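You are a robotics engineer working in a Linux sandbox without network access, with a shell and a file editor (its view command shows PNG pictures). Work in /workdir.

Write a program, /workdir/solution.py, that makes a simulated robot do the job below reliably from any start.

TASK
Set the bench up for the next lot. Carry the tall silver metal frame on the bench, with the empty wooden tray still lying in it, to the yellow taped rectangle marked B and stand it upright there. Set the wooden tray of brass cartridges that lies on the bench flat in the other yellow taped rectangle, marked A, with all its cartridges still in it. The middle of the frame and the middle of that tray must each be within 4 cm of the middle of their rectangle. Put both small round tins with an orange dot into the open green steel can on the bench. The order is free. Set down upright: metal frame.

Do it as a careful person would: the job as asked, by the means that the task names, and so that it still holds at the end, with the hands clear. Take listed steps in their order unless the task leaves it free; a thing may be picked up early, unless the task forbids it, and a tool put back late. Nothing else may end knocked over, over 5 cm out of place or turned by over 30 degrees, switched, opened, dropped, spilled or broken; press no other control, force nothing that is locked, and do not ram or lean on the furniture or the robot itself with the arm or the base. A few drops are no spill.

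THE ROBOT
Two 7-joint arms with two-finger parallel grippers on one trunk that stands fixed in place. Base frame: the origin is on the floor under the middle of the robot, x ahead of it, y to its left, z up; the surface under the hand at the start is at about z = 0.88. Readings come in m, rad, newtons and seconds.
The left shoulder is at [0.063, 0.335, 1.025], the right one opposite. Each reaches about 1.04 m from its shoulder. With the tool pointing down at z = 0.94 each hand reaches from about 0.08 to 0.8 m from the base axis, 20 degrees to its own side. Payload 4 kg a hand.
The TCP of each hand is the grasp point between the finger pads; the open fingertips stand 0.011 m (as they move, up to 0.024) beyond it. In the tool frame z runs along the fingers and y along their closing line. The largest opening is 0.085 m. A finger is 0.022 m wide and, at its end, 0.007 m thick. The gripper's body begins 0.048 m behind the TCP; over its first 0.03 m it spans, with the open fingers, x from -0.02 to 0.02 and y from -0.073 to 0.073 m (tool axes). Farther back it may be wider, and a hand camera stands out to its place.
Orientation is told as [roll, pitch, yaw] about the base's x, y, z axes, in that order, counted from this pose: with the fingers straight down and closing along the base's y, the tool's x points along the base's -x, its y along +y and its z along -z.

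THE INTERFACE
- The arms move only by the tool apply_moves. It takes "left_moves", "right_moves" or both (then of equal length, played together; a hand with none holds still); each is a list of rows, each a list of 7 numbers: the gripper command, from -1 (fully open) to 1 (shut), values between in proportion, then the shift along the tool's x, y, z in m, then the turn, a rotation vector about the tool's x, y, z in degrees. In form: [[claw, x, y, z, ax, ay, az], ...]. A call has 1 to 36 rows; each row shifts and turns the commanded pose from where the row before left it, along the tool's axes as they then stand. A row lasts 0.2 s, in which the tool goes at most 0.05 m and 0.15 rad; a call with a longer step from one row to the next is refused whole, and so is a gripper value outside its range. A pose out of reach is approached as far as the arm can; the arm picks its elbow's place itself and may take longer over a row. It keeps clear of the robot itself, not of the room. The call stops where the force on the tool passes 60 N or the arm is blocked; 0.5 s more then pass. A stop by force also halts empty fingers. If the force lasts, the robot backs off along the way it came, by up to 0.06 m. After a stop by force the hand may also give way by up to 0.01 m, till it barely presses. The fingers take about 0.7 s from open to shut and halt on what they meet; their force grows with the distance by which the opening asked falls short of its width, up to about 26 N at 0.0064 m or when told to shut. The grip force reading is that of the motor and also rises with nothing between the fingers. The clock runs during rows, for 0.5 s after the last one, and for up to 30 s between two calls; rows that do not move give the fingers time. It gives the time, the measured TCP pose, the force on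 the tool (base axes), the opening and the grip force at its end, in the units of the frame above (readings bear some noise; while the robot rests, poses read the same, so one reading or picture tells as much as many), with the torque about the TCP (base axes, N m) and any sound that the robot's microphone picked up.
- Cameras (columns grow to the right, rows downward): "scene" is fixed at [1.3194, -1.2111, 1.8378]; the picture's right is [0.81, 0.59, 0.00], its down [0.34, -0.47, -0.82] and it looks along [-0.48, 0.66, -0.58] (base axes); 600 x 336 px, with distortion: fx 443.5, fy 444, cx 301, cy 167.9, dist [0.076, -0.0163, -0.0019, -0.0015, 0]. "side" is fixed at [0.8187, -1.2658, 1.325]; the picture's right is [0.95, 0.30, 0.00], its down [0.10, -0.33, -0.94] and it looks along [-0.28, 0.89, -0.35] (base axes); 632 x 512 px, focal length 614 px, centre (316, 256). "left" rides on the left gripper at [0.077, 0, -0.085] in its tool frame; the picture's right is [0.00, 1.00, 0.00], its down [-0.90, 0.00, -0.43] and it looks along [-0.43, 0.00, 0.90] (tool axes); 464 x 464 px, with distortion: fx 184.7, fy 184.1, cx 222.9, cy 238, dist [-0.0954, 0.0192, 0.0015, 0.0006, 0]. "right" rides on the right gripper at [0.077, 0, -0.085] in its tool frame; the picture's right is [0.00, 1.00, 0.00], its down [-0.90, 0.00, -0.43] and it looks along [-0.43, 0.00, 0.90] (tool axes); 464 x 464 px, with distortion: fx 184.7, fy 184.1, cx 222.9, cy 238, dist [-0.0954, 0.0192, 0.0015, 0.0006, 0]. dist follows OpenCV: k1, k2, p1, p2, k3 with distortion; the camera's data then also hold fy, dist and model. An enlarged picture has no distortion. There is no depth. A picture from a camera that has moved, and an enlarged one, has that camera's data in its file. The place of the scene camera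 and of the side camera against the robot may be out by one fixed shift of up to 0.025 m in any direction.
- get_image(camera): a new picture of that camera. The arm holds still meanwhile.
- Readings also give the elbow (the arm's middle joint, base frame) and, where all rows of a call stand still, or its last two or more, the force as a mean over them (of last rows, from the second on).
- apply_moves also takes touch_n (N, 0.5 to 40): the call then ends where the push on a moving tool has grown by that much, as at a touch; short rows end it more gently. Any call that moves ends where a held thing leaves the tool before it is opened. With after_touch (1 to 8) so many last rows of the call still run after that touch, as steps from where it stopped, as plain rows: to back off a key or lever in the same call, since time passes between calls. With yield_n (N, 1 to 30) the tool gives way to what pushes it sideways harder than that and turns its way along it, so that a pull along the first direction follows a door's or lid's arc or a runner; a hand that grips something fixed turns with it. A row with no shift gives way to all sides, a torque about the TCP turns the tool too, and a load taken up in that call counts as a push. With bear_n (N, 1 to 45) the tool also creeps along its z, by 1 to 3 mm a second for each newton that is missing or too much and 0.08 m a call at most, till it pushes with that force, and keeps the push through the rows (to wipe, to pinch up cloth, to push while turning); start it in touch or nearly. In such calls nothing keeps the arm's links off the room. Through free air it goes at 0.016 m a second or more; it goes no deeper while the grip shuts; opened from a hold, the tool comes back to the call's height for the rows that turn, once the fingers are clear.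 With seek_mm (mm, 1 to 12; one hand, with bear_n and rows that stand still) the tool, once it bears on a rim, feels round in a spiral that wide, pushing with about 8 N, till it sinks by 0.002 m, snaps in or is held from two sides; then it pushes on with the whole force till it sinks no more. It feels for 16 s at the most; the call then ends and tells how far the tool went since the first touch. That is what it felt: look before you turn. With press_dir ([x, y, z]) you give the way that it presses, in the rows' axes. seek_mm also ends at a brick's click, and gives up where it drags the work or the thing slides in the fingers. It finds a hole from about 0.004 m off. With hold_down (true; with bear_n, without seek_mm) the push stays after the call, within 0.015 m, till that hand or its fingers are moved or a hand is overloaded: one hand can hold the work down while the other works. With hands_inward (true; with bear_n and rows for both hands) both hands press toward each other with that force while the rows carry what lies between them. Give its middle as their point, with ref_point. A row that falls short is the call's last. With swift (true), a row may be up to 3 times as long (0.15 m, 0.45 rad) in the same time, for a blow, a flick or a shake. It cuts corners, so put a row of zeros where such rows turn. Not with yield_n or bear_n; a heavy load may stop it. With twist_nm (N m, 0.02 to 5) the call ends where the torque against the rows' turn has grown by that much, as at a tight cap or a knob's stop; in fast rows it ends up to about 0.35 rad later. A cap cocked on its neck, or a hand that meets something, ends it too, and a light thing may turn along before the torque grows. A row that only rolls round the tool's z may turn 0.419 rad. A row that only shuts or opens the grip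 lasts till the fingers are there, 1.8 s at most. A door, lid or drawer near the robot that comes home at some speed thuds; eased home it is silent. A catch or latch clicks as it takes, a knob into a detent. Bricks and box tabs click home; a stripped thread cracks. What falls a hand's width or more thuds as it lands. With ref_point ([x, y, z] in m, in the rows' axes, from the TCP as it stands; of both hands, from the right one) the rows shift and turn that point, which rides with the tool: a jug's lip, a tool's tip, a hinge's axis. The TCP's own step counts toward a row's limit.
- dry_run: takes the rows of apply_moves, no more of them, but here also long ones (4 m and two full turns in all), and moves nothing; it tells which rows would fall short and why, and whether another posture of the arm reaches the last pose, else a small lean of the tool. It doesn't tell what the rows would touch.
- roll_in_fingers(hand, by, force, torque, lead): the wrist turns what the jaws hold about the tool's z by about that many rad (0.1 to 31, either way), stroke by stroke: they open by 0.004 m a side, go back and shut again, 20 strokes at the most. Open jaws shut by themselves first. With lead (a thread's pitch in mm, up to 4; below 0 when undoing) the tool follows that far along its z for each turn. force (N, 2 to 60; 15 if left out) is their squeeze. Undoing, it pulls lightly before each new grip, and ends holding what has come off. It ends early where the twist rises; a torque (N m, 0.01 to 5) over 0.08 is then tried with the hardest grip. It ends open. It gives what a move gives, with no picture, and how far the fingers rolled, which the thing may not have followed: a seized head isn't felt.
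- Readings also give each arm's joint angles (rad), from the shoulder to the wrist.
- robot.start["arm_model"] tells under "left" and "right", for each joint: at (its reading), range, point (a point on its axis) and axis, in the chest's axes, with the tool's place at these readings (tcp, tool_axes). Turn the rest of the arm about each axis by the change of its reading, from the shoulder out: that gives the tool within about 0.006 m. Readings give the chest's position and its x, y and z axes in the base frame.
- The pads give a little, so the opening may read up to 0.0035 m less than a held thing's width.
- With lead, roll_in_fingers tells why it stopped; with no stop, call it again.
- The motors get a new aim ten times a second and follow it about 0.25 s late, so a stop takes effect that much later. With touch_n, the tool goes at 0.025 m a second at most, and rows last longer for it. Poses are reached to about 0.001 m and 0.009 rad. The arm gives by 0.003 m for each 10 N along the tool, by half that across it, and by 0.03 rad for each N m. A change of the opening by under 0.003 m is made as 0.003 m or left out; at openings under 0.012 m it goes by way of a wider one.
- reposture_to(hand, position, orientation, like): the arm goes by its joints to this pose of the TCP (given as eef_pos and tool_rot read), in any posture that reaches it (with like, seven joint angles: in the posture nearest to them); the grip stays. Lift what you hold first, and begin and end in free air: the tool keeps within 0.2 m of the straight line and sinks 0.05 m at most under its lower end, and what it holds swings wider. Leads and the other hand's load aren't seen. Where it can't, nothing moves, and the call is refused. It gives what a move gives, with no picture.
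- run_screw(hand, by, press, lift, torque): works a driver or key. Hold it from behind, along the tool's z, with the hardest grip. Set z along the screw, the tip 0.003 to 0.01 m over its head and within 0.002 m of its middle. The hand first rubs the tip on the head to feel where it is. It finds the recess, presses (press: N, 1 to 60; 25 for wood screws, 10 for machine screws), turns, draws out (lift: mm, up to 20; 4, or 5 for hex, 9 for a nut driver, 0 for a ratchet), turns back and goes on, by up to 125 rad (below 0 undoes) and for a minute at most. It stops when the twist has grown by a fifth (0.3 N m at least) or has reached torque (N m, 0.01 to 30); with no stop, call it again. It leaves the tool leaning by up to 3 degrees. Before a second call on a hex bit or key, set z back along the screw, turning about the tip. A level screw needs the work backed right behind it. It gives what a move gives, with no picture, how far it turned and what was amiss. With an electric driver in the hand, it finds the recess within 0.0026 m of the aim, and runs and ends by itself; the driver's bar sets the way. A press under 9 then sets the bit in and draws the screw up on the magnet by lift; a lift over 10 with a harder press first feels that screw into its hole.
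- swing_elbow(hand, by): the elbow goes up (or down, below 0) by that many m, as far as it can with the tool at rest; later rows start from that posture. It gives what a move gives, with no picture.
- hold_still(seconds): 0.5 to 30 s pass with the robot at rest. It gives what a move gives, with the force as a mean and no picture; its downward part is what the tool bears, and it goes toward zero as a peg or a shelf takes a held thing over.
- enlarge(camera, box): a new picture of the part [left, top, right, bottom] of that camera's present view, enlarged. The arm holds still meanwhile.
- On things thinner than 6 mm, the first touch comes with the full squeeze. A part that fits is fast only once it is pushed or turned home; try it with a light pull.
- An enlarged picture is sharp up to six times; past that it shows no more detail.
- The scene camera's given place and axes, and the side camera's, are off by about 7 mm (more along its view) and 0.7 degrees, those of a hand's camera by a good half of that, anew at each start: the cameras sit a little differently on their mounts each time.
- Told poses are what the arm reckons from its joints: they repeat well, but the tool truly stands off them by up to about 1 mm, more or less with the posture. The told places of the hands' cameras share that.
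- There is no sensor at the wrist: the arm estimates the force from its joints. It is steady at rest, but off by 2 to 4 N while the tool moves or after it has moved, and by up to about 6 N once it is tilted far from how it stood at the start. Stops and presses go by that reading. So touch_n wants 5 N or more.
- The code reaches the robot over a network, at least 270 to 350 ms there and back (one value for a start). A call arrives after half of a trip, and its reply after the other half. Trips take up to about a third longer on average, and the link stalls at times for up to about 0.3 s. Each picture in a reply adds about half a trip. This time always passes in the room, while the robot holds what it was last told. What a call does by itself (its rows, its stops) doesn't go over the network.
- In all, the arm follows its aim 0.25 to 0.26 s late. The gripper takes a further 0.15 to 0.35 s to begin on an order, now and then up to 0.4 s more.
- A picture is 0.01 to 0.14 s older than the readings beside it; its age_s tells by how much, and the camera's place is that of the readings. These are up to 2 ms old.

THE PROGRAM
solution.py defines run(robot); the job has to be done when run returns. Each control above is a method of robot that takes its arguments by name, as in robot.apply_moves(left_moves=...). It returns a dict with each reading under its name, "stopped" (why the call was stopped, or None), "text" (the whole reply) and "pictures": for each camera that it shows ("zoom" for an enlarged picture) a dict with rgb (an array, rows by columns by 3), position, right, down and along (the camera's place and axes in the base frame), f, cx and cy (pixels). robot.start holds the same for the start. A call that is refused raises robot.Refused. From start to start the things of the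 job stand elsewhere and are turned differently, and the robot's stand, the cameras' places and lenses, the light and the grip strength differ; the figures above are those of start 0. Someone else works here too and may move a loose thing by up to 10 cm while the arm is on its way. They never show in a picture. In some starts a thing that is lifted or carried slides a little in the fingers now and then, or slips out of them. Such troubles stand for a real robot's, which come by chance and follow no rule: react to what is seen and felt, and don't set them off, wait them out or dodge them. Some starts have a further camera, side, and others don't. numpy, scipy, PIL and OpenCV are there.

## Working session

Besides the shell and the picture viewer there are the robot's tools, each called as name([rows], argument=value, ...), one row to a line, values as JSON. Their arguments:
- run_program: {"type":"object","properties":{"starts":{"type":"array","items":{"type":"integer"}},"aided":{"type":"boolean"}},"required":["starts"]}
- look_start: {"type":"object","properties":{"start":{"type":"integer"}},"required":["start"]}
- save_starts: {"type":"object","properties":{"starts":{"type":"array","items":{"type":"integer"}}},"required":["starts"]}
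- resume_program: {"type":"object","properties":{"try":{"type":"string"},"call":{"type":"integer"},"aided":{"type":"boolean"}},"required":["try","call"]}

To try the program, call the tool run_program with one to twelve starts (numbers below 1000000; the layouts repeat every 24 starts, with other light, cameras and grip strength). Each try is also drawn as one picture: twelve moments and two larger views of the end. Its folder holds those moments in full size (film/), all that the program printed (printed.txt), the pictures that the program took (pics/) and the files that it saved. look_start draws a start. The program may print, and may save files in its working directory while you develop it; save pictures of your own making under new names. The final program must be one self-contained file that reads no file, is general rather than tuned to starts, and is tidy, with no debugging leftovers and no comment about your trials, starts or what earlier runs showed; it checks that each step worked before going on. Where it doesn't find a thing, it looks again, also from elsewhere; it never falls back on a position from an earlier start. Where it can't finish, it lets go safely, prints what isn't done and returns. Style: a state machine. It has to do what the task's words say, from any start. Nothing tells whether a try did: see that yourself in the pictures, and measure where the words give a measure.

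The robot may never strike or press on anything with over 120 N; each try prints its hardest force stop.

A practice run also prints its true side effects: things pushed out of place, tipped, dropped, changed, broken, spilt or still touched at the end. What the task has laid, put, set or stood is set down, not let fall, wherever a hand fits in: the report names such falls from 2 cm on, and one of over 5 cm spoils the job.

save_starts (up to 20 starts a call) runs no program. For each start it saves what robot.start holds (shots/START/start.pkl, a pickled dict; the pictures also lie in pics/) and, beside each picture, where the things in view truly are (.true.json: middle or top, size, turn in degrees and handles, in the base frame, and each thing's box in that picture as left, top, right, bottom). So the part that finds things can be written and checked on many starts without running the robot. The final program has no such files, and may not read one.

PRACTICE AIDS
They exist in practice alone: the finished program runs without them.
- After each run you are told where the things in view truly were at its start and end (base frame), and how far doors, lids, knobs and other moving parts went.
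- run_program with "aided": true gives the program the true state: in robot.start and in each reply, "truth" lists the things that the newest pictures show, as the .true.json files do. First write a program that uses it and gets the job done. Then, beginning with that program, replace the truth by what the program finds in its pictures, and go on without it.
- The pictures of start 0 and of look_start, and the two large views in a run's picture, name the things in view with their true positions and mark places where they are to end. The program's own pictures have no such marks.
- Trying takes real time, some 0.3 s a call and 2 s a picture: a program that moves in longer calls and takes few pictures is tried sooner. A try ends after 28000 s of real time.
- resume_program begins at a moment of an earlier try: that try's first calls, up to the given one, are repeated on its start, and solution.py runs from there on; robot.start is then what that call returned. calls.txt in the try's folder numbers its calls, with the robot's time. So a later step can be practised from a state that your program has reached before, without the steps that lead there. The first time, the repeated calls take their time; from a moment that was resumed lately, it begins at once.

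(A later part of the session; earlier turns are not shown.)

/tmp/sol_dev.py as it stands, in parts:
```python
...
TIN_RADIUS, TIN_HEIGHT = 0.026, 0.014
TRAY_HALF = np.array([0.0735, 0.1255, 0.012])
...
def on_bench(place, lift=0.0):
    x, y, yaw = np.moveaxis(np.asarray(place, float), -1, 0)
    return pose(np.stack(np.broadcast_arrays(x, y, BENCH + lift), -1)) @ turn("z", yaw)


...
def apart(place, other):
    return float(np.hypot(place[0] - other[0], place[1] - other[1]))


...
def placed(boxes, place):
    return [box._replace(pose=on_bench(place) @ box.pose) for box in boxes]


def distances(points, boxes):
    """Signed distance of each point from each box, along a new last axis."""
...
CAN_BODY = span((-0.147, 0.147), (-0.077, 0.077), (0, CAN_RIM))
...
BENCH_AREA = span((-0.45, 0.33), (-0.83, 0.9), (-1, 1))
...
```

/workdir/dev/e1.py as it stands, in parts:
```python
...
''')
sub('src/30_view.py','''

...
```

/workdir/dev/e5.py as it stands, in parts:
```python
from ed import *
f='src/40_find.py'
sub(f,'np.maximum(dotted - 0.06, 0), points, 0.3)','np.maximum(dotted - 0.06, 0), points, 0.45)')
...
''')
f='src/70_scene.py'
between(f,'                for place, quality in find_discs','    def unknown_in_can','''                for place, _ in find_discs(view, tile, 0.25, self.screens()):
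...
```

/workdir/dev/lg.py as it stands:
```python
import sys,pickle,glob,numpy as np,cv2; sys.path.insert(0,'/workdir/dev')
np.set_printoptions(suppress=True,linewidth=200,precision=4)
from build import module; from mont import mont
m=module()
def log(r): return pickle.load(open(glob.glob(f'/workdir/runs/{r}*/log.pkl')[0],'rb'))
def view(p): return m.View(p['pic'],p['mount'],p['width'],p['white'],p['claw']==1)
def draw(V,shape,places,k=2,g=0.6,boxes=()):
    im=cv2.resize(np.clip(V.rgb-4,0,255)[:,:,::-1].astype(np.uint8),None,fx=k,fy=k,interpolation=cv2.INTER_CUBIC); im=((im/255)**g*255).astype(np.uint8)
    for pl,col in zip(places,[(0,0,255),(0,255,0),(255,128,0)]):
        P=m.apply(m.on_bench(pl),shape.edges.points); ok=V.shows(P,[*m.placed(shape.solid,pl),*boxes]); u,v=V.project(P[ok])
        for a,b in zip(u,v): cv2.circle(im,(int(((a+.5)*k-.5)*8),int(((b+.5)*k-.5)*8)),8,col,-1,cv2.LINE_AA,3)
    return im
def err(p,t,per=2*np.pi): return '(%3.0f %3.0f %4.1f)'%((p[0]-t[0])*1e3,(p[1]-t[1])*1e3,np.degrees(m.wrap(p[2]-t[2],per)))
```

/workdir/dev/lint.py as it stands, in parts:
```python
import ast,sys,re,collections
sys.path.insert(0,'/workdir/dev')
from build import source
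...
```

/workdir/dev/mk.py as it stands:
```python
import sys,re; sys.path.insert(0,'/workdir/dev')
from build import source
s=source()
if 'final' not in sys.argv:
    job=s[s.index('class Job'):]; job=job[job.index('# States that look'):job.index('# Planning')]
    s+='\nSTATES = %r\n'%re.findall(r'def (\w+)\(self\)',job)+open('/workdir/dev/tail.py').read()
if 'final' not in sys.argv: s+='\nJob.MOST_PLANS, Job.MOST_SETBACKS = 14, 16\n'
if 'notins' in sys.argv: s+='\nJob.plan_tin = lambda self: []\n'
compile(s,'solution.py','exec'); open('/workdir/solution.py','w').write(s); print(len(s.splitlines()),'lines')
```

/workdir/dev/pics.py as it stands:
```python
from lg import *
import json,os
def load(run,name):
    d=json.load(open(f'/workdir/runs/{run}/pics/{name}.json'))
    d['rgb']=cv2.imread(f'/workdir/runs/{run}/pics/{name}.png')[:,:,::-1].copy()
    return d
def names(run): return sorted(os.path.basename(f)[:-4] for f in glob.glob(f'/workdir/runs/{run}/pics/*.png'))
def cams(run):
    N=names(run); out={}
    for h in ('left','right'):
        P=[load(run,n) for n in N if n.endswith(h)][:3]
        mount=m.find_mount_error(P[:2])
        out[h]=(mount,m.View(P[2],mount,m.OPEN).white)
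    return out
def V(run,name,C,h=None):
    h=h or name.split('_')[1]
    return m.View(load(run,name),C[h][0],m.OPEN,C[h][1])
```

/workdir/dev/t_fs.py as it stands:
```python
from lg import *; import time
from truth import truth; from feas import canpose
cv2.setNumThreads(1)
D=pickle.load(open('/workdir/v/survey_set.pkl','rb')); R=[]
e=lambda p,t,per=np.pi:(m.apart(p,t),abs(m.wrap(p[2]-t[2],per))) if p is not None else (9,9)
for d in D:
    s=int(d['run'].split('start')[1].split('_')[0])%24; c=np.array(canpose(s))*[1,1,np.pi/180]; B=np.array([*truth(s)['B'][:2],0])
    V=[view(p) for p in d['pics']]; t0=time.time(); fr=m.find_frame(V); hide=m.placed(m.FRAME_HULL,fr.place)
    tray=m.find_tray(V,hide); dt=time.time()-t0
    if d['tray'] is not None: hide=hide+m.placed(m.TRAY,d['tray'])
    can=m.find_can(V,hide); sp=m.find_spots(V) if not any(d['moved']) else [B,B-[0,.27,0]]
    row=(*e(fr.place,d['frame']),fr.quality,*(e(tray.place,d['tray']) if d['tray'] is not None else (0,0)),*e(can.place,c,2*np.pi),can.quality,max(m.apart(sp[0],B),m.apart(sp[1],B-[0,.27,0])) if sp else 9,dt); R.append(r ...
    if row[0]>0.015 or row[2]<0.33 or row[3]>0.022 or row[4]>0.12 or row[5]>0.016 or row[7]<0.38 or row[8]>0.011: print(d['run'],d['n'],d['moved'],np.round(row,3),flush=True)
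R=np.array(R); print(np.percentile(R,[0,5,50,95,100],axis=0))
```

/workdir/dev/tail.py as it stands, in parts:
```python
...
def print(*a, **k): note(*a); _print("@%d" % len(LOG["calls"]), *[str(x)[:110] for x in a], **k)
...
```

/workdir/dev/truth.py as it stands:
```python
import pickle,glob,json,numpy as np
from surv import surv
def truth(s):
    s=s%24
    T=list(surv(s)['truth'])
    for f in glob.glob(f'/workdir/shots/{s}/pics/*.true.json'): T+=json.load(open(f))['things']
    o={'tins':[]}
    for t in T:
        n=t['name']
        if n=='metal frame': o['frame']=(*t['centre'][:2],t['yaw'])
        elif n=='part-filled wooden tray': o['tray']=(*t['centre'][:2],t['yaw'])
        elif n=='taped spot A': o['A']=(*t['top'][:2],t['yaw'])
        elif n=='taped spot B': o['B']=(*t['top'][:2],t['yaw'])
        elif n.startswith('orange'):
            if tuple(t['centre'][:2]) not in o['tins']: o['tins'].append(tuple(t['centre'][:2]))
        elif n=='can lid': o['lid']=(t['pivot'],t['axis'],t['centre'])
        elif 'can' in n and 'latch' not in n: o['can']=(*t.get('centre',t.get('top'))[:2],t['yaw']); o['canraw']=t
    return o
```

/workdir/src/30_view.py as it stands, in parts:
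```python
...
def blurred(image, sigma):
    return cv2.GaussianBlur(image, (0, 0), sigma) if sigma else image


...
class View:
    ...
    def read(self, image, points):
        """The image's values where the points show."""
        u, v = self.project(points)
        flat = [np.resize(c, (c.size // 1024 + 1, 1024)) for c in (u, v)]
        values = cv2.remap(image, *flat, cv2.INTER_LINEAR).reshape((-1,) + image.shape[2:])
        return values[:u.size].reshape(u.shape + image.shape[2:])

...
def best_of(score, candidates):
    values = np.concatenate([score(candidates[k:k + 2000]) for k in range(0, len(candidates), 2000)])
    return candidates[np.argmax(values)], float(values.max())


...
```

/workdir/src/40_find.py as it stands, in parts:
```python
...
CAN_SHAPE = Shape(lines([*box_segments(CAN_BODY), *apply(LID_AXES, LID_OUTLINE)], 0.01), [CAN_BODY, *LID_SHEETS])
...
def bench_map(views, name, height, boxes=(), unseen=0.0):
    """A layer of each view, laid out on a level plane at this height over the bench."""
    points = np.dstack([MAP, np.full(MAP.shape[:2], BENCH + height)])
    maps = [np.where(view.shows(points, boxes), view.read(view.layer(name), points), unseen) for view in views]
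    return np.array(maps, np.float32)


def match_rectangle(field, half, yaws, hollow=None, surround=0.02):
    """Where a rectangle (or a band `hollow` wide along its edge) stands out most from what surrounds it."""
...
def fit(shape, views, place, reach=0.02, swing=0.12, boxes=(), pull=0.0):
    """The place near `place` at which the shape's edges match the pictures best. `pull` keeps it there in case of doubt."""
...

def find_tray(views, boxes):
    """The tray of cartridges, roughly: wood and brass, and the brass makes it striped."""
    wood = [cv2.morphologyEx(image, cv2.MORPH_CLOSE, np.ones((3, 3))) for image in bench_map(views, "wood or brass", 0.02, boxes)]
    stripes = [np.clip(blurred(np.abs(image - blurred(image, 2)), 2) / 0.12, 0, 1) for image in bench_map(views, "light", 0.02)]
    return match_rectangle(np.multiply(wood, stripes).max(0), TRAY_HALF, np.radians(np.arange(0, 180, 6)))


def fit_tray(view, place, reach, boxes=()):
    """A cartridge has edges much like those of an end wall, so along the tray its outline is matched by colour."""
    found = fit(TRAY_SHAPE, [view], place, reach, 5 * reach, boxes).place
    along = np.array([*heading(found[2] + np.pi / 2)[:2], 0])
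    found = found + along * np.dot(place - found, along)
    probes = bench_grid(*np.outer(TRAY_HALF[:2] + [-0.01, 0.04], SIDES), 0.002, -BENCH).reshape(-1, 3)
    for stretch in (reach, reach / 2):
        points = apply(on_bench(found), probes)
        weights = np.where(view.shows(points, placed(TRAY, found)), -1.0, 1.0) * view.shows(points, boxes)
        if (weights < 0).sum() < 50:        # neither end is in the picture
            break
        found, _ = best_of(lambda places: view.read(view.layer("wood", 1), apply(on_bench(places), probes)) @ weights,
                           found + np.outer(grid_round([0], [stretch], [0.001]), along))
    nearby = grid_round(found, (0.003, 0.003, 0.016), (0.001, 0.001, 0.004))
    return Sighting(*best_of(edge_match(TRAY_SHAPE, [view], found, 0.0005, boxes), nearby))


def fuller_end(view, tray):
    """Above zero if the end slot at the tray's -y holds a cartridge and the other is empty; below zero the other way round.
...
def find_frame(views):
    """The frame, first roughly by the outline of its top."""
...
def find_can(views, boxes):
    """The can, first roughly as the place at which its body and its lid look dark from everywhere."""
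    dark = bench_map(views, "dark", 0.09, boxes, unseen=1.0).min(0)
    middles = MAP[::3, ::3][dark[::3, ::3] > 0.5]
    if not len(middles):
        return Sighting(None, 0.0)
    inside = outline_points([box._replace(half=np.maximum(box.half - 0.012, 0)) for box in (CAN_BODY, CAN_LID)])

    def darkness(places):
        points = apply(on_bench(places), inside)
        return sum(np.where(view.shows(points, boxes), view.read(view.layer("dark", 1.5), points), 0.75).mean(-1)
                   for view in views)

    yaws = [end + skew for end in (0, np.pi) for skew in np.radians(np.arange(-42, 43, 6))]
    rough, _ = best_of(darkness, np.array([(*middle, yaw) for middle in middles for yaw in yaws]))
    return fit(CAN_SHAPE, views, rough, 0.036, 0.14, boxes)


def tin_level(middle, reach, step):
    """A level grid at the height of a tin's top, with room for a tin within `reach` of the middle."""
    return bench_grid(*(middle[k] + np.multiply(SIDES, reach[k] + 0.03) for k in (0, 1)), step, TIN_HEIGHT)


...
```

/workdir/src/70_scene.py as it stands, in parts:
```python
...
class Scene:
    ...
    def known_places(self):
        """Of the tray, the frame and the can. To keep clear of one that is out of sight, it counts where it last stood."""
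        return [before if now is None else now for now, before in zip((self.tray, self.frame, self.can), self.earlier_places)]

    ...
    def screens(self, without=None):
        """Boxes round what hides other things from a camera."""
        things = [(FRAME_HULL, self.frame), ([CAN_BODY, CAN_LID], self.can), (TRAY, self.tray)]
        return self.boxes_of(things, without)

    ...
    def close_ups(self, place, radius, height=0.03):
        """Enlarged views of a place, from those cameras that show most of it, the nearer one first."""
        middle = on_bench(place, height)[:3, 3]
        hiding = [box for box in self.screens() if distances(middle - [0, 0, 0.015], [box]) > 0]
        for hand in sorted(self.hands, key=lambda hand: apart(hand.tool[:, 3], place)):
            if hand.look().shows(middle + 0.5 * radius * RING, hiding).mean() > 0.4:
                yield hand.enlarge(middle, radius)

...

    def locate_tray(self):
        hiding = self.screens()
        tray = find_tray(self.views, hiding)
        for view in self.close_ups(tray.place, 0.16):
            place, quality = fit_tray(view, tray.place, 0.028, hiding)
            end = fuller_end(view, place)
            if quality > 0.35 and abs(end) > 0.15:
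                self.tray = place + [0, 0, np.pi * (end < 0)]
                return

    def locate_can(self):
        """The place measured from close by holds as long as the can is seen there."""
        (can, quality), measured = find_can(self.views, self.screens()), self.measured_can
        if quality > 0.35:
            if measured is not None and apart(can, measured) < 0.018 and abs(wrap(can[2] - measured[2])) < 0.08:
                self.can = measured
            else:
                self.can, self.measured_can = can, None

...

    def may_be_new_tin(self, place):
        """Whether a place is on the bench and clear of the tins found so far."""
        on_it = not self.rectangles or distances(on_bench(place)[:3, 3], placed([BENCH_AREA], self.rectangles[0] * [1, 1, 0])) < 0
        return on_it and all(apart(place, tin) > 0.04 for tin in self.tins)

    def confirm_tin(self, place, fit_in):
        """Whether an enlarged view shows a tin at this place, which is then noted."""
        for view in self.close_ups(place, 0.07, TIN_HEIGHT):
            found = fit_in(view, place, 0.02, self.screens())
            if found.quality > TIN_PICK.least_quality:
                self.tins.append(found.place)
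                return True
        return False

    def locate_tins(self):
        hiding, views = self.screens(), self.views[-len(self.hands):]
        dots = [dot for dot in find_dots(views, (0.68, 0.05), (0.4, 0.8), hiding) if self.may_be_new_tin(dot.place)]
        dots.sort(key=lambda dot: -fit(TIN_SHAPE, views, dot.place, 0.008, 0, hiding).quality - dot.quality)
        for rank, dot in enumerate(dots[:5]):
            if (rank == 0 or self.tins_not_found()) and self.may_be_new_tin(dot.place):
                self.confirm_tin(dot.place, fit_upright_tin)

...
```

View /workdir/v/c.png

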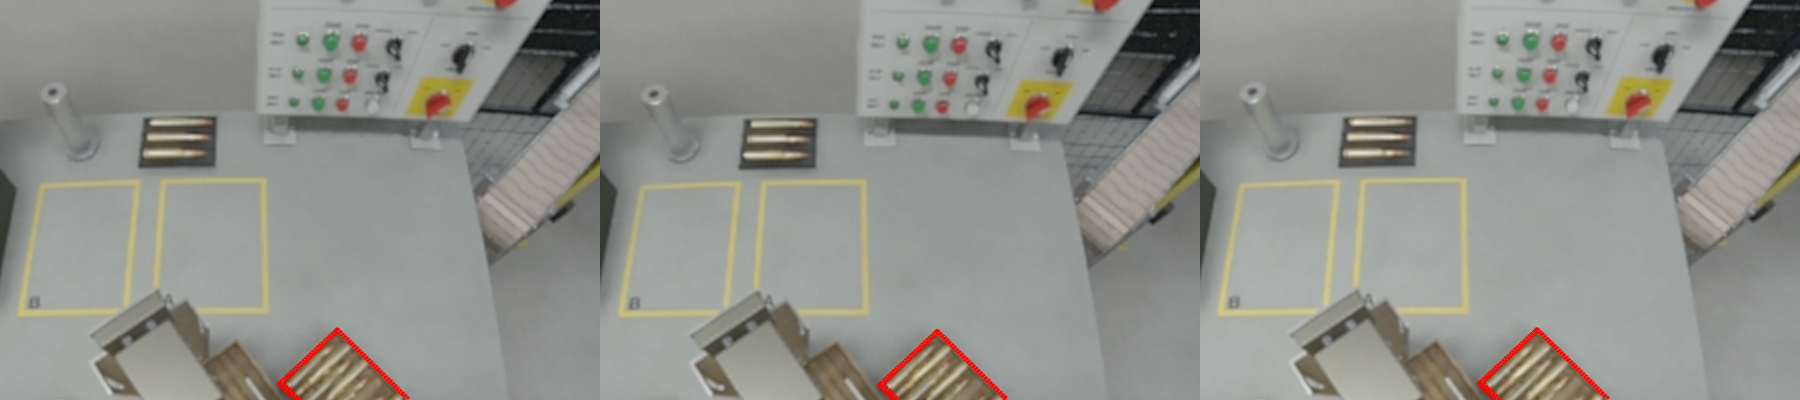

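```bash
cd /workdir && rm -rf old/src7 && cp -r src old/src7 && python3 - <<'E'
import re
p='src/40_find.py'; s=open(p).read()
old=s[s.index('def find_tray(views, boxes):'):s.index('def fit_tray(')]
new='''def find_tray(views, boxes):
    """The tray of cartridges, roughly: warm in colour, redder than the tape, and striped by the brass."""
    warm, wood = ([cv2.morphologyEx(image, cv2.MORPH_CLOSE, np.ones((gap, gap))) for image in bench_map(views, name, 0.02, boxes)]
                  for name, gap in (("warm", 3), ("wood", 5)))
    stripes = [np.clip(blurred(np.abs(image - blurred(image, 2)), 2) / 0.12, 0, 1) for image in bench_map(views, "light", 0.02)]
    return match_rectangle(np.prod([warm, wood, stripes], 0).max(0), TRAY_HALF, np.radians(np.arange(0, 180, 6)))


'''
s=s.replace(old,new)
old=s[s.index('    yaws = [end + skew for end in (0, np.pi)'):s.index('def tin_level(')]
new='''    def best_with_hinge_toward(azimuth):
        yaws = azimuth + np.radians(np.arange(-42, 43, 6))
        rough, _ = best_of(darkness, np.array([(*middle, yaw) for middle in middles for yaw in yaws]))
        return fit(CAN_SHAPE, views, rough, 0.036, 0.14, boxes)

    return max(map(best_with_hinge_toward, (0, np.pi)), key=lambda found: found.quality)


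'''
s=s.replace(old,new); open(p,'w').write(s)
p='src/30_view.py'; s=open(p).read(); s=s.replace('"wood or brass"','"warm"'); open(p,'w').write(s)
p='src/70_scene.py'; s=open(p).read()
old=s[s.index('    def locate_tray(self):'):s.index('    def locate_can(self):')]
new='''    def locate_tray(self):
        """Look closely at the likeliest place, and then at the one where the tray was left."""
        hiding = self.screens()
        for rough in (find_tray(self.views, hiding).place, self.earlier_places[0]):
            for view in () if rough is None else self.close_ups(rough, 0.16):
                place, quality = fit_tray(view, rough, 0.028, hiding)
                end = fuller_end(view, place)
                if quality > 0.35 and abs(end) > 0.15:
                    self.tray = place + [0, 0, np.pi * (end < 0)]
                    return

'''
s=s.replace(old,new)
old=s[s.index('    def may_be_new_tin(self, place):'):s.index('    def confirm_tin(')]
new='''    def on_open_bench(self, place):
        """Whether a place is on the bench and not in the can."""
        point, can = on_bench(place, TIN_HEIGHT)[:3, 3], self.known_places()[2]
        on_it = not self.rectangles or distances(point, placed([BENCH_AREA], self.rectangles[0] * [1, 1, 0])) < 0
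        return on_it and (can is None or distances(point, placed([CAN_BODY], can)) > 0)

    def may_be_new_tin(self, place):
        return self.on_open_bench(place) and all(apart(place, tin) > 0.04 for tin in self.tins)

'''
s=s.replace(old,new)
s=s.replace('''        hiding, views = self.screens(), self.views[-len(self.hands):]
''','''        hiding, views = self.screens(), self.views[-len(self.hands):]
        self.tins = list(filter(self.on_open_bench, self.tins))
''')
open(p,'w').write(s)
E
grep -n '"warm\|warmth' src/*.py; python3 dev/lint.py; cd dev; python3 - <<'E'
from pics import *
run='036_start155'; C=cams(run); views=[]
for a,b in (('190_left','191_right'),('198_left','199_right')):
    views+=[V(run,a,C),V(run,b,C)]
    fr=m.find_frame(views); bx=m.placed(m.FRAME_HULL,fr.place); print(fr,m.find_tray(views,bx),m.find_can(views,bx))
run='036_start149'; C=cams(run); views=[V(run,'250_left',C),V(run,'251_right',C)]
fr=m.find_frame(views); bx=m.placed(m.FRAME_HULL,fr.place); print(fr,m.find_tray(views,bx),m.find_can(views,bx))
E
```

```text
src/30_view.py:79:        light, warmth = colour.mean(2), red - blue
src/30_view.py:88:            return np.clip((red - green - 0.3 * (green - blue) - 0.03) / 0.05, 0, 1) * (warmth > 0.2) * (light > 0.1)
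src/30_view.py:89:        if name == "warm":
src/30_view.py:90:            return np.clip((warmth - 0.2) / 0.2, 0, 1) * np.clip((green - blue - 0.08) / 0.1, 0, 1) * (light > 0.2)
src/30_view.py:93:        return {"light": light, "warmth": warmth}[name]
src/40_find.py:141:                  for name, gap in (("warm", 3), ("wood", 5)))
src/40_find.py:231:        warmth = view.read(view.layer("warmth"), points)
src/40_find.py:232:        round_it = np.array([mean_over(warmth, (radius > 0.015) & (radius < 0.023) & (sector == k)) for k in range(6)])
src/40_find.py:233:        contrast = mean_over(warmth, radius < 0.007) - round_it.max(0) - np.maximum(round_it.mean(0) - 0.08, 0)
methods never used as attribute {'__init__'}
long lines []
[]
Sighting(place=array([0.8082, 0.1106, 2.0291]), quality=0.35778364519582534) Sighting(place=array([ 0.805 , -0.135 ,  1.5708]), quality=0.6724279522895813) Sighting(place=array([ 0.8392,  0.3324, -0.0916]), quality=0.6217368852974164)
Sighting(place=array([0.8078, 0.1104, 2.035 ]), quality=0.3479686719641838) Sighting(place=array([ 0.81  , -0.13  ,  1.4661]), quality=0.5870409607887268) Sighting(place=array([ 0.8368,  0.3316, -0.0901]), quality=0.616105171099101)
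Sighting(place=array([0.7522, 0.0694, 2.125 ]), quality=0.49201246584699454) Sighting(place=array([ 0.745 , -0.2   ,  1.5708]), quality=0.6766692399978638) Sighting(place=array([ 0.7546,  0.3102, -0.0088]), quality=0.689621847183978)
```

```bash
cd /workdir && python3 - <<'E'
p='src/40_find.py'; s=open(p).read()
old=s[s.index('def find_tray(views, boxes):'):s.index('def fit_tray(')]
new='''def find_tray(views, boxes):
    """The tray of cartridges, roughly: yellowish, but redder than the tape, and striped by the brass."""

    def without_gaps(name, gap):
        return [cv2.morphologyEx(image, cv2.MORPH_CLOSE, np.ones((gap, gap))) for image in bench_map(views, name, 0.02, boxes)]

    stripes = [np.clip(blurred(np.abs(image - blurred(image, 2)), 2) / 0.12, 0, 1) for image in bench_map(views, "light", 0.02)]
    field = np.prod([without_gaps("yellowish", 3), without_gaps("wood", 5), stripes], 0).max(0)
    return match_rectangle(field, TRAY_HALF, np.radians(np.arange(0, 180, 6)))


'''
s=s.replace(old,new); open(p,'w').write(s)
p='src/30_view.py'; s=open(p).read(); s=s.replace('"warm"','"yellowish"'); open(p,'w').write(s)
E
python3 dev/lint.py; cd dev; cat build.py; time timeout 570 python3 t_fs.py
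```

```text
methods never used as attribute {'__init__'}
long lines []
[]
import glob,types,sys
def source(skip=()): return ''.join(open(f).read() for f in sorted(glob.glob('/workdir/src/*.py')) if not any(k in f for k in skip))
def module():
    m=types.ModuleType('sol'); open('/tmp/sol_dev.py','w').write(source()); exec(compile(source(),'/tmp/sol_dev.py','exec'),m.__dict__); return m
017_start7 174 (True, False) [0.001 0.003 0.466 0.018 0.035 0.049 0.344 0.212 0.    1.415]
021_start33 12 (False, False) [0.005 0.01  0.381 0.035 0.017 0.003 0.025 0.588 0.005 1.144]
021_start33 133 (True, False) [0.003 0.007 0.442 0.012 0.122 0.004 0.025 0.597 0.    1.185]
021_start40 13 (False, False) [0.005 0.02  0.418 0.011 0.035 0.014 0.075 0.515 0.015 0.919]
026_start40 13 (False, False) [0.006 0.01  0.385 0.006 0.035 0.009 0.01  0.579 0.011 1.064]
real	9m30.023s
user	9m20.515s
sys	0m8.935s
```

```bash
cd /workdir && python3 dev/mk.py final && cp solution.py old/final_v3.py && cd dev && (nohup python3 t_fs.py > ../v/fs2.txt 2>&1 &)
```

```text
1742 lines
```

run_program(starts=[156,157,158,159,160,161,162,163,164,165,166,167])

```text
start 156: the program ran to its end; ended at 380 s after 158 calls; force stops 0; side effects: none; picture: runs/037_start156/film.png
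truly, at the start (base frame, m): metal frame middle [0.537, -0.095, 1.045], turned -54.0 degrees; taped spot B top [0.85, 0.07, 0.88], turned -90.0 degrees; part-filled wooden tray middle [0.664, -0.56, 0.893], turned 117.0 degrees; taped spot A top [0.85, -0.2, 0.88], turned -90.0 degrees; orange-dot desiccant tin middle [0.622, 0.419, 0.887], turned 116.0 degrees; orange-dot desiccant tin middle [0.445, 0.448, 0.887], turned 133.0 degrees; empty wooden tray middle [0.537, -0.095, 0.897], turned -54.0 degrees
truly, at the end (base frame, m): metal frame middle [0.846, 0.067, 1.045], turned -70.0 degrees; taped spot B top [0.85, 0.07, 0.88], turned -90.0 degrees; part-filled wooden tray middle [0.846, -0.2, 0.893], turned 90.0 degrees; taped spot A top [0.85, -0.2, 0.88], turned -90.0 degrees; orange-dot desiccant tin middle [0.858, 0.292, 0.891], turned 38.0 degrees; lot 2208 steel can top [0.85, 0.31, 0.883], turned 90.0 degrees; orange-dot desiccant tin middle [0.8, 0.288, 0.891], turned 124.0 degrees
truly, parts that move: can lid turns from 0 (shut) to 103 (open) degrees: 103 at the start, 103 to 103 on the way, 103 at the end; can latch turns from 0 (shut) to 70 (open) degrees: -0 at the start, -0 to -0 on the way, -0 at the end; bench scale tare button slides from 0 (shut) to 2 (open) mm: -0 at the start, -0 to -0 on the way, -0 at the end; left bench drawer slides from 0 (shut) to 360 (open) mm: 0 at the start, 0 to 0 on the way, 0 at the end; right bench drawer slides from 0 (shut) to 360 (open) mm: 0 at the start, 0 to 0 on the way, 0 at the end
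The bench is set up.

start 157: the program ran to its end; ended at 451 s after 198 calls; force stops 0; side effects: none; picture: runs/037_start157/film.png
truly, at the start (base frame, m): metal frame middle [0.425, 0.117, 1.045], turned -133.0 degrees; taped spot B top [0.8, 0.12, 0.88], turned -90.0 degrees; part-filled wooden tray middle [0.59, -0.437, 0.893], turned 180.0 degrees; taped spot A top [0.8, -0.15, 0.88], turned -90.0 degrees; orange-dot desiccant tin middle [0.4, 0.416, 0.887], turned 106.0 degrees; orange-dot desiccant tin middle [0.486, 0.594, 0.887], turned -3.0 degrees; empty wooden tray middle [0.425, 0.117, 0.897], turned -133.0 degrees
truly, at the end (base frame, m): metal frame middle [0.799, 0.115, 1.045], turned 116.0 degrees; taped spot B top [0.8, 0.12, 0.88], turned -90.0 degrees; part-filled wooden tray middle [0.799, -0.152, 0.893], turned 90.0 degrees; taped spot A top [0.8, -0.15, 0.88], turned -90.0 degrees; orange-dot desiccant tin middle [0.787, 0.324, 0.891], turned 118.0 degrees; lot 2208 steel can top [0.786, 0.342, 0.883], turned 85.0 degrees; orange-dot desiccant tin middle [0.722, 0.325, 0.891], turned -25.0 degrees
truly, parts that move: can latch turns from 0 (shut) to 70 (open) degrees: -0 at the start, -0 to -0 on the way, -0 at the end; can lid turns from 0 (shut) to 103 (open) degrees: 103 at the start, 103 to 103 on the way, 103 at the end; bench scale tare button slides from 0 (shut) to 2 (open) mm: -0 at the start, -0 to -0 on the way, -0 at the end; left bench drawer slides from 0 (shut) to 360 (open) mm: 0 at the start, 0 to 0 on the way, 0 at the end; right bench drawer slides from 0 (shut) to 360 (open) mm: 0 at the start, 0 to 0 on the way, 0 at the end
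The bench is set up.

start 158: the program ran to its end; ended at 380 s after 152 calls; force stops 0; side effects: none; picture: runs/037_start158/film.png
truly, at the start (base frame, m): metal frame middle [0.448, -0.08, 1.045], turned 164.0 degrees; taped spot B top [0.8, 0.12, 0.88], turned -90.0 degrees; part-filled wooden tray middle [0.666, -0.47, 0.893], turned 59.0 degrees; taped spot A top [0.8, -0.15, 0.88], turned -90.0 degrees; orange-dot desiccant tin middle [0.434, 0.213, 0.887], turned 178.0 degrees; orange-dot desiccant tin middle [0.433, 0.493, 0.887], turned -113.0 degrees; empty wooden tray middle [0.448, -0.08, 0.897], turned 164.0 degrees
truly, at the end (base frame, m): metal frame middle [0.805, 0.118, 1.045], turned 115.0 degrees; taped spot B top [0.8, 0.12, 0.88], turned -90.0 degrees; part-filled wooden tray middle [0.785, -0.151, 0.893], turned 90.0 degrees; taped spot A top [0.8, -0.15, 0.88], turned -90.0 degrees; orange-dot desiccant tin middle [0.809, 0.34, 0.891], turned -146.0 degrees; lot 2208 steel can top [0.8, 0.36, 0.883], turned 90.0 degrees; orange-dot desiccant tin middle [0.746, 0.338, 0.891], turned -121.0 degrees
truly, parts that move: can lid turns from 0 (shut) to 103 (open) degrees: 103 at the start, 103 to 103 on the way, 103 at the end; bench scale tare button slides from 0 (shut) to 2 (open) mm: -0 at the start, -0 to -0 on the way, -0 at the end; left bench drawer slides from 0 (shut) to 360 (open) mm: 0 at the start, 0 to 0 on the way, 0 at the end; can latch turns from 0 (shut) to 70 (open) degrees: -0 at the start, -0 to -0 on the way, -0 at the end; right bench drawer slides from 0 (shut) to 360 (open) mm: 0 at the start, 0 to 0 on the way, 0 at the end
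The bench is set up.

start 159: the program ran to its end; ended at 431 s after 195 calls; force stops 0; side effects: none; picture: runs/037_start159/film.png
truly, at the start (base frame, m): metal frame middle [0.402, -0.192, 1.045], turned -37.0 degrees; taped spot B top [0.75, 0.02, 0.88], turned -90.0 degrees; part-filled wooden tray middle [0.465, -0.504, 0.893], turned -121.0 degrees; taped spot A top [0.75, -0.25, 0.88], turned -90.0 degrees; orange-dot desiccant tin middle [0.337, 0.012, 0.887], turned -34.0 degrees; lot 2208 steel can top [0.75, 0.26, 0.883], turned 90.0 degrees; orange-dot desiccant tin middle [0.478, 0.136, 0.887], turned -87.0 degrees; empty wooden tray middle [0.402, -0.192, 0.897], turned -37.0 degrees; brass cartridge middle [0.391, -0.459, 0.893], turned -29.0 degrees; brass cartridge middle [0.373, -0.448, 0.893], turned -29.0 degrees
truly, at the end (base frame, m): metal frame middle [0.749, 0.017, 1.045], turned -58.0 degrees; taped spot B top [0.75, 0.02, 0.88], turned -90.0 degrees; part-filled wooden tray middle [0.75, -0.251, 0.893], turned -91.0 degrees; taped spot A top [0.75, -0.25, 0.88], turned -90.0 degrees; orange-dot desiccant tin middle [0.761, 0.238, 0.891], turned 44.0 degrees; lot 2208 steel can top [0.75, 0.26, 0.883], turned 90.0 degrees; orange-dot desiccant tin middle [0.7, 0.237, 0.891], turned -57.0 degrees
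truly, parts that move: can lid turns from 0 (shut) to 103 (open) degrees: 103 at the start, 103 to 103 on the way, 103 at the end; bench scale tare button slides from 0 (shut) to 2 (open) mm: -0 at the start, -0 to -0 on the way, -0 at the end; can latch turns from 0 (shut) to 70 (open) degrees: -0 at the start, -0 to -0 on the way, -0 at the end; left bench drawer slides from 0 (shut) to 360 (open) mm: 0 at the start, 0 to 0 on the way, 0 at the end
The bench is set up.

start 160: the program ran to its end; ended at 535 s after 219 calls; force stops 0; side effects: none; picture: runs/037_start160/film.png
truly, at the start (base frame, m): metal frame middle [0.455, -0.157, 1.045], turned 84.0 degrees; taped spot B top [0.8, 0.07, 0.88], turned -90.0 degrees; part-filled wooden tray middle [0.467, -0.571, 0.893], turned 158.0 degrees; taped spot A top [0.8, -0.2, 0.88], turned -90.0 degrees; orange-dot desiccant tin middle [0.48, 0.164, 0.887], turned -131.0 degrees; orange-dot desiccant tin middle [0.547, 0.484, 0.887], turned -110.0 degrees; can lid middle [0.548, 0.255, 1.209], turned to 103.0 degrees (shut 0.0, open 103.0); can latch middle [0.556, 0.256, 1.372], turned to -0.0 degrees (shut 0.0, open 70.0); empty wooden tray middle [0.455, -0.157, 0.897], turned 84.0 degrees
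truly, at the end (base frame, m): metal frame middle [0.803, 0.069, 1.045], turned 122.0 degrees; taped spot B top [0.8, 0.07, 0.88], turned -90.0 degrees; part-filled wooden tray middle [0.801, -0.195, 0.893], turned 90.0 degrees; taped spot A top [0.8, -0.2, 0.88], turned -90.0 degrees; orange-dot desiccant tin middle [0.784, 0.263, 0.891], turned 145.0 degrees; orange-dot desiccant tin middle [0.717, 0.256, 0.891], turned -109.0 degrees; can latch middle [0.556, 0.256, 1.372], turned to -0.0 degrees (shut 0.0, open 70.0); can lid middle [0.548, 0.255, 1.209], turned to 103.0 degrees (shut 0.0, open 103.0)
truly, parts that move: can lid turns from 0 (shut) to 103 (open) degrees: 103 at the start, 103 to 103 on the way, 103 at the end; can latch turns from 0 (shut) to 70 (open) degrees: -0 at the start, -0 to -0 on the way, -0 at the end; bench scale tare button slides from 0 (shut) to 2 (open) mm: -0 at the start, -0 to -0 on the way, -0 at the end; left bench drawer slides from 0 (shut) to 360 (open) mm: 0 at the start, 0 to 0 on the way, 0 at the end; right bench drawer slides from 0 (shut) to 360 (open) mm: 0 at the start, 0 to 0 on the way, 0 at the end; grey belt start button slides from 0 (shut) to 4 (open) mm: -0 at the start, -0 to -0 on the way, -0 at the end
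The bench is set up.

start 161: the program ran to its end; ended at 464 s after 199 calls; force stops 0; side effects: none; picture: runs/037_start161/film.png
truly, at the start (base frame, m): metal frame middle [0.441, -0.105, 1.045], turned 1.0 degrees; taped spot B top [0.75, 0.07, 0.88], turned -90.0 degrees; part-filled wooden tray middle [0.419, -0.582, 0.893], turned -91.0 degrees; taped spot A top [0.75, -0.2, 0.88], turned -90.0 degrees; orange-dot desiccant tin middle [0.475, 0.09, 0.887], turned 129.0 degrees; orange-dot desiccant tin middle [0.472, 0.408, 0.887], turned -1.0 degrees; empty wooden tray middle [0.441, -0.105, 0.897], turned 1.0 degrees
truly, at the end (base frame, m): metal frame middle [0.747, 0.052, 1.045], turned 64.0 degrees; taped spot B top [0.75, 0.07, 0.88], turned -90.0 degrees; part-filled wooden tray middle [0.752, -0.196, 0.893], turned -91.0 degrees; taped spot A top [0.75, -0.2, 0.88], turned -90.0 degrees; orange-dot desiccant tin middle [0.806, 0.243, 0.891], turned 153.0 degrees; lot 2208 steel can top [0.808, 0.264, 0.883], turned 88.0 degrees; orange-dot desiccant tin middle [0.752, 0.246, 0.891], turned -13.0 degrees
truly, parts that move: bench scale tare button slides from 0 (shut) to 2 (open) mm: -0 at the start, -0 to -0 on the way, -0 at the end; can lid turns from 0 (shut) to 103 (open) degrees: 103 at the start, 103 to 103 on the way, 103 at the end; left bench drawer slides from 0 (shut) to 360 (open) mm: 0 at the start, 0 to 0 on the way, 0 at the end; can latch turns from 0 (shut) to 70 (open) degrees: -0 at the start, -0 to -0 on the way, -0 at the end
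The bench is set up.

start 162: the program ran to its end; ended at 429 s after 178 calls; force stops 0; side effects: none; picture: runs/037_start162/film.png
truly, at the start (base frame, m): metal frame middle [0.627, 0.074, 1.045], turned -175.0 degrees; taped spot B top [0.85, 0.07, 0.88], turned -90.0 degrees; part-filled wooden tray middle [0.716, -0.564, 0.893], turned -5.0 degrees; taped spot A top [0.85, -0.2, 0.88], turned -90.0 degrees; orange-dot desiccant tin middle [0.466, 0.059, 0.887], turned 166.0 degrees; orange-dot desiccant tin middle [0.603, 0.456, 0.887], turned 94.0 degrees
truly, at the end (base frame, m): metal frame middle [0.863, 0.07, 1.045], turned -131.0 degrees; taped spot B top [0.85, 0.07, 0.88], turned -90.0 degrees; part-filled wooden tray middle [0.85, -0.203, 0.893], turned 89.0 degrees; taped spot A top [0.85, -0.2, 0.88], turned -90.0 degrees; orange-dot desiccant tin middle [0.858, 0.29, 0.891], turned 170.0 degrees; lot 2208 steel can top [0.85, 0.31, 0.883], turned 90.0 degrees; orange-dot desiccant tin middle [0.797, 0.293, 0.891], turned 63.0 degrees
truly, parts that move: bench scale tare button slides from 0 (shut) to 2 (open) mm: -0 at the start, -0 to -0 on the way, -0 at the end; left bench drawer slides from 0 (shut) to 360 (open) mm: 0 at the start, 0 to 0 on the way, 0 at the end; can lid turns from 0 (shut) to 103 (open) degrees: 103 at the start, 103 to 103 on the way, 103 at the end; can latch turns from 0 (shut) to 70 (open) degrees: -0 at the start, -0 to -0 on the way, -0 at the end
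Setback in grasp: the tin is not where it was seen before
The bench is set up.

start 163: the program ran to its end; ended at 533 s after 213 calls; force stops 0; side effects: none; picture: runs/037_start163/film.png
truly, at the start (base frame, m): metal frame middle [0.49, -0.019, 1.045], turned -134.0 degrees; taped spot B top [0.8, 0.07, 0.88], turned -90.0 degrees; part-filled wooden tray middle [0.594, -0.608, 0.893], turned -100.0 degrees; taped spot A top [0.8, -0.2, 0.88], turned -90.0 degrees; orange-dot desiccant tin middle [0.476, 0.182, 0.887], turned 29.0 degrees; lot 2208 steel can top [0.85, 0.286, 0.883], turned -95.0 degrees; orange-dot desiccant tin middle [0.524, 0.283, 0.887], turned 178.0 degrees; can lid middle [0.66, 0.304, 1.209], turned to 103.0 degrees (shut 0.0, open 103.0); can latch middle [0.668, 0.303, 1.372], turned to -0.0 degrees (shut 0.0, open 70.0); empty wooden tray middle [0.49, -0.019, 0.897], turned -134.0 degrees
truly, at the end (base frame, m): metal frame middle [0.804, 0.054, 1.045], turned 123.0 degrees; taped spot B top [0.8, 0.07, 0.88], turned -90.0 degrees; part-filled wooden tray middle [0.807, -0.2, 0.893], turned -90.0 degrees; taped spot A top [0.8, -0.2, 0.88], turned -90.0 degrees; orange-dot desiccant tin middle [0.8, 0.333, 0.905], turned 20.0 degrees; lot 2208 steel can top [0.85, 0.285, 0.883], turned -95.0 degrees; orange-dot desiccant tin middle [0.802, 0.337, 0.891], turned 159.0 degrees; can latch middle [0.668, 0.302, 1.372], turned to -0.0 degrees (shut 0.0, open 70.0); can lid middle [0.66, 0.303, 1.209], turned to 103.0 degrees (shut 0.0, open 103.0)
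truly, parts that move: can lid turns from 0 (shut) to 103 (open) degrees: 103 at the start, 103 to 103 on the way, 103 at the end; can latch turns from 0 (shut) to 70 (open) degrees: -0 at the start, -0 to -0 on the way, -0 at the end; bench scale tare button slides from 0 (shut) to 2 (open) mm: -0 at the start, -0 to -0 on the way, -0 at the end; left bench drawer slides from 0 (shut) to 360 (open) mm: 0 at the start, 0 to 0 on the way, 0 at the end; reset button slides from 0 (shut) to 4 (open) mm: -0 at the start, -0 to -0 on the way, -0 at the end; tray belt start button slides from 0 (shut) to 4 (open) mm: -0 at the start, -0 to -0 on the way, -0 at the end; spray bottle trigger turns from 0 (shut) to 20 (open) degrees: -0 at the start, -0 to -0 on the way, -0 at the end; blue belt start button slides from 0 (shut) to 4 (open) mm: -0 at the start, -0 to -0 on the way, -0 at the end
The bench is set up.

start 164: the program ran to its end; ended at 478 s after 208 calls; force stops 0; side effects: orange-dot desiccant tin was let fall 3 cm into its place; picture: runs/037_start164/film.png
truly, at the start (base frame, m): metal frame middle [0.641, 0.088, 1.045], turned 9.0 degrees; taped spot B top [0.85, 0.07, 0.88], turned -90.0 degrees; part-filled wooden tray middle [0.706, -0.588, 0.893], turned -166.0 degrees; taped spot A top [0.85, -0.2, 0.88], turned -90.0 degrees; orange-dot desiccant tin middle [0.445, 0.003, 0.887], turned -118.0 degrees; orange-dot desiccant tin middle [0.512, 0.37, 0.887], turned -127.0 degrees
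truly, at the end (base frame, m): metal frame middle [0.85, 0.054, 1.045], turned -69.0 degrees; taped spot B top [0.85, 0.07, 0.88], turned -90.0 degrees; part-filled wooden tray middle [0.856, -0.195, 0.893], turned -89.0 degrees; taped spot A top [0.85, -0.2, 0.88], turned -90.0 degrees; orange-dot desiccant tin middle [0.995, 0.267, 0.905], turned -93.0 degrees; orange-dot desiccant tin middle [0.996, 0.272, 0.891], turned -153.0 degrees
truly, parts that move: can lid turns from 0 (shut) to 103 (open) degrees: 103 at the start, 103 to 103 on the way, 103 at the end; can latch turns from 0 (shut) to 70 (open) degrees: -0 at the start, -0 to -0 on the way, -0 at the end; left bench drawer slides from 0 (shut) to 360 (open) mm: 0 at the start, 0 to 0 on the way, 0 at the end; bench scale tare button slides from 0 (shut) to 2 (open) mm: -0 at the start, -0 to -0 on the way, -0 at the end; right bench drawer slides from 0 (shut) to 360 (open) mm: 0 at the start, 0 to 0 on the way, 0 at the end; tray belt jog button slides from 0 (shut) to 4 (open) mm: -0 at the start, -0 to -0 on the way, -0 at the end; grey belt start button slides from 0 (shut) to 4 (open) mm: -0 at the start, -0 to -0 on the way, -0 at the end
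The bench is set up.

start 165: the program ran to its end; ended at 474 s after 197 calls; force stops 0; side effects: none; picture: runs/037_start165/film.png
truly, at the start (base frame, m): metal frame middle [0.44, -0.225, 1.045], turned 116.0 degrees; taped spot B top [0.8, 0.07, 0.88], turned -90.0 degrees; part-filled wooden tray middle [0.762, -0.412, 0.893], turned -92.0 degrees; taped spot A top [0.8, -0.2, 0.88], turned -90.0 degrees; orange-dot desiccant tin middle [0.518, 0.105, 0.887], turned 155.0 degrees; lot 2208 steel can top [0.782, 0.278, 0.883], turned 84.0 degrees; orange-dot desiccant tin middle [0.574, 0.188, 0.887], turned 3.0 degrees; empty wooden tray middle [0.44, -0.225, 0.897], turned 116.0 degrees
truly, at the end (base frame, m): metal frame middle [0.805, 0.044, 1.045], turned 122.0 degrees; taped spot B top [0.8, 0.07, 0.88], turned -90.0 degrees; part-filled wooden tray middle [0.803, -0.203, 0.893], turned -90.0 degrees; taped spot A top [0.8, -0.2, 0.88], turned -90.0 degrees; orange-dot desiccant tin middle [0.726, 0.264, 0.891], turned -161.0 degrees; lot 2208 steel can top [0.782, 0.278, 0.883], turned 84.0 degrees; orange-dot desiccant tin middle [0.786, 0.257, 0.891], turned 57.0 degrees
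truly, parts that move: can latch turns from 0 (shut) to 70 (open) degrees: -0 at the start, -0 to -0 on the way, -0 at the end; can lid turns from 0 (shut) to 103 (open) degrees: 103 at the start, 103 to 103 on the way, 103 at the end; bench scale tare button slides from 0 (shut) to 2 (open) mm: -0 at the start, -0 to -0 on the way, -0 at the end; left bench drawer slides from 0 (shut) to 360 (open) mm: 0 at the start, 0 to 0 on the way, 0 at the end; right bench drawer slides from 0 (shut) to 360 (open) mm: 0 at the start, 0 to 0 on the way, 0 at the end
The bench is set up.

start 166: the program ran to its end; ended at 555 s after 238 calls; force stops 0; side effects: none; picture: runs/037_start166/film.png
truly, at the start (base frame, m): metal frame middle [0.458, 0.061, 1.045], turned 68.0 degrees; taped spot B top [0.8, 0.07, 0.88], turned -90.0 degrees; part-filled wooden tray middle [0.537, -0.315, 0.893], turned -29.0 degrees; taped spot A top [0.8, -0.2, 0.88], turned -90.0 degrees; orange-dot desiccant tin middle [0.562, 0.238, 0.887], turned 90.0 degrees; lot 2208 steel can top [0.8, 0.31, 0.883], turned 90.0 degrees; orange-dot desiccant tin middle [0.501, 0.546, 0.887], turned 148.0 degrees; empty wooden tray middle [0.458, 0.061, 0.897], turned 68.0 degrees; brass cartridge middle [0.578, -0.239, 0.893], turned 64.0 degrees; brass cartridge middle [0.558, -0.277, 0.893], turned 64.0 degrees
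truly, at the end (base frame, m): metal frame middle [0.801, 0.069, 1.045], turned 125.0 degrees; taped spot B top [0.8, 0.07, 0.88], turned -90.0 degrees; part-filled wooden tray middle [0.802, -0.201, 0.893], turned 90.0 degrees; taped spot A top [0.8, -0.2, 0.88], turned -90.0 degrees; orange-dot desiccant tin middle [0.803, 0.293, 0.891], turned 109.0 degrees; lot 2208 steel can top [0.8, 0.31, 0.883], turned 90.0 degrees; orange-dot desiccant tin middle [0.744, 0.292, 0.891], turned 94.0 degrees
truly, parts that move: bench scale tare button slides from 0 (shut) to 2 (open) mm: -0 at the start, -0 to -0 on the way, -0 at the end; left bench drawer slides from 0 (shut) to 360 (open) mm: 0 at the start, 0 to 0 on the way, 0 at the end; can lid turns from 0 (shut) to 103 (open) degrees: 103 at the start, 103 to 103 on the way, 103 at the end; can latch turns from 0 (shut) to 70 (open) degrees: -0 at the start, -0 to -0 on the way, -0 at the end
Setback in bring_tin: stopped in row 6 (left hand): the held thing left the tool; the commanded pose is now the measured one
Setback in bring_tin: stopped (left hand): the held thing left the tool; the commanded pose is now the measured one
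The bench is set up.

start 167: the program ran to its end; ended at 546 s after 237 calls; force stops 0; side effects: none; picture: runs/037_start167/film.png
truly, at the start (base frame, m): metal frame middle [0.519, -0.111, 1.045], turned 174.0 degrees; taped spot B top [0.75, 0.07, 0.88], turned -90.0 degrees; part-filled wooden tray middle [0.569, -0.568, 0.893], turned 91.0 degrees; taped spot A top [0.75, -0.2, 0.88], turned -90.0 degrees; orange-dot desiccant tin middle [0.482, 0.166, 0.887], turned 61.0 degrees; lot 2208 steel can top [0.849, 0.278, 0.883], turned 89.0 degrees; orange-dot desiccant tin middle [0.367, 0.378, 0.887], turned -21.0 degrees; empty wooden tray middle [0.519, -0.111, 0.897], turned 174.0 degrees
truly, at the end (base frame, m): metal frame middle [0.748, 0.05, 1.045], turned 123.0 degrees; taped spot B top [0.75, 0.07, 0.88], turned -90.0 degrees; part-filled wooden tray middle [0.753, -0.198, 0.893], turned 90.0 degrees; taped spot A top [0.75, -0.2, 0.88], turned -90.0 degrees; orange-dot desiccant tin middle [0.797, 0.26, 0.891], turned 88.0 degrees; lot 2208 steel can top [0.849, 0.278, 0.883], turned 89.0 degrees; orange-dot desiccant tin middle [0.853, 0.26, 0.891], turned -7.0 degrees
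truly, parts that move: bench scale tare button slides from 0 (shut) to 2 (open) mm: -0 at the start, -0 to -0 on the way, -0 at the end; can lid turns from 0 (shut) to 103 (open) degrees: 103 at the start, 103 to 103 on the way, 103 at the end; left bench drawer slides from 0 (shut) to 360 (open) mm: 0 at the start, 0 to 0 on the way, 0 at the end; can latch turns from 0 (shut) to 70 (open) degrees: -0 at the start, -0 to -0 on the way, -0 at the end; right bench drawer slides from 0 (shut) to 360 (open) mm: 0 at the start, 0 to 0 on the way, 0 at the end; reset button slides from 0 (shut) to 4 (open) mm: -0 at the start, -0 to -0 on the way, -0 at the end
Setback in grasp: the jaws are 0.000 m apart, so they do not hold the tin
Setback in bring_tin: stopped (left hand): the held thing left the tool; the commanded pose is now the measured one
The bench is set up.
```

```bash
cd /workdir && cat v/fs2.txt; ls runs/037_start156/film | tr '\n' ' '; cat > dev/ends.py <<'E'
import sys,glob,cv2,numpy as np,json,os
sys.path.insert(0,'/workdir/dev')
from pics import *
ims=[]
for d in sorted(glob.glob(f'/workdir/runs/{sys.argv[1]}_start*')):
    run=os.path.basename(d); N=names(run)
    r=[n for n in N if n.endswith('right')][-1]; z=[n for n in N if n.endswith('zoom') and n>r]
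    a=cv2.imread(f'{d}/pics/{r}.png')[50:230,60:290]; a=cv2.resize(a,(345,270),interpolation=cv2.INTER_CUBIC)
    b=cv2.resize(cv2.imread(f'{d}/pics/{z[0]}.png'),(270,270),interpolation=cv2.INTER_AREA)
    im=np.hstack([a,b]); cv2.putText(im,run[-3:],(4,20),0,.7,(0,255,255),2); ims.append(im)
cv2.imwrite('/workdir/v/ends.png',np.vstack([np.hstack(ims[k:k+3]) for k in range(0,len(ims),3)]))
E
python3 dev/ends.py 037
```

```text
017_start7 174 (True, False) [0.001 0.003 0.466 0.018 0.035 0.049 0.344 0.212 0.    6.168]
021_start33 12 (False, False) [0.005 0.01  0.381 0.035 0.017 0.003 0.025 0.588 0.005 2.692]
021_start33 133 (True, False) [0.003 0.007 0.442 0.012 0.122 0.004 0.025 0.597 0.    1.341]
021_start40 13 (False, False) [0.005 0.02  0.418 0.011 0.035 0.014 0.075 0.515 0.015 1.065]
00_0s.png 01_19s.png 02_42s.png 03_65s.png 04_86s.png 05_125s.png 06_148s.png 07_191s.png 08_228s.png 09_269s.png 10_335s.png 11_380s.png 
```

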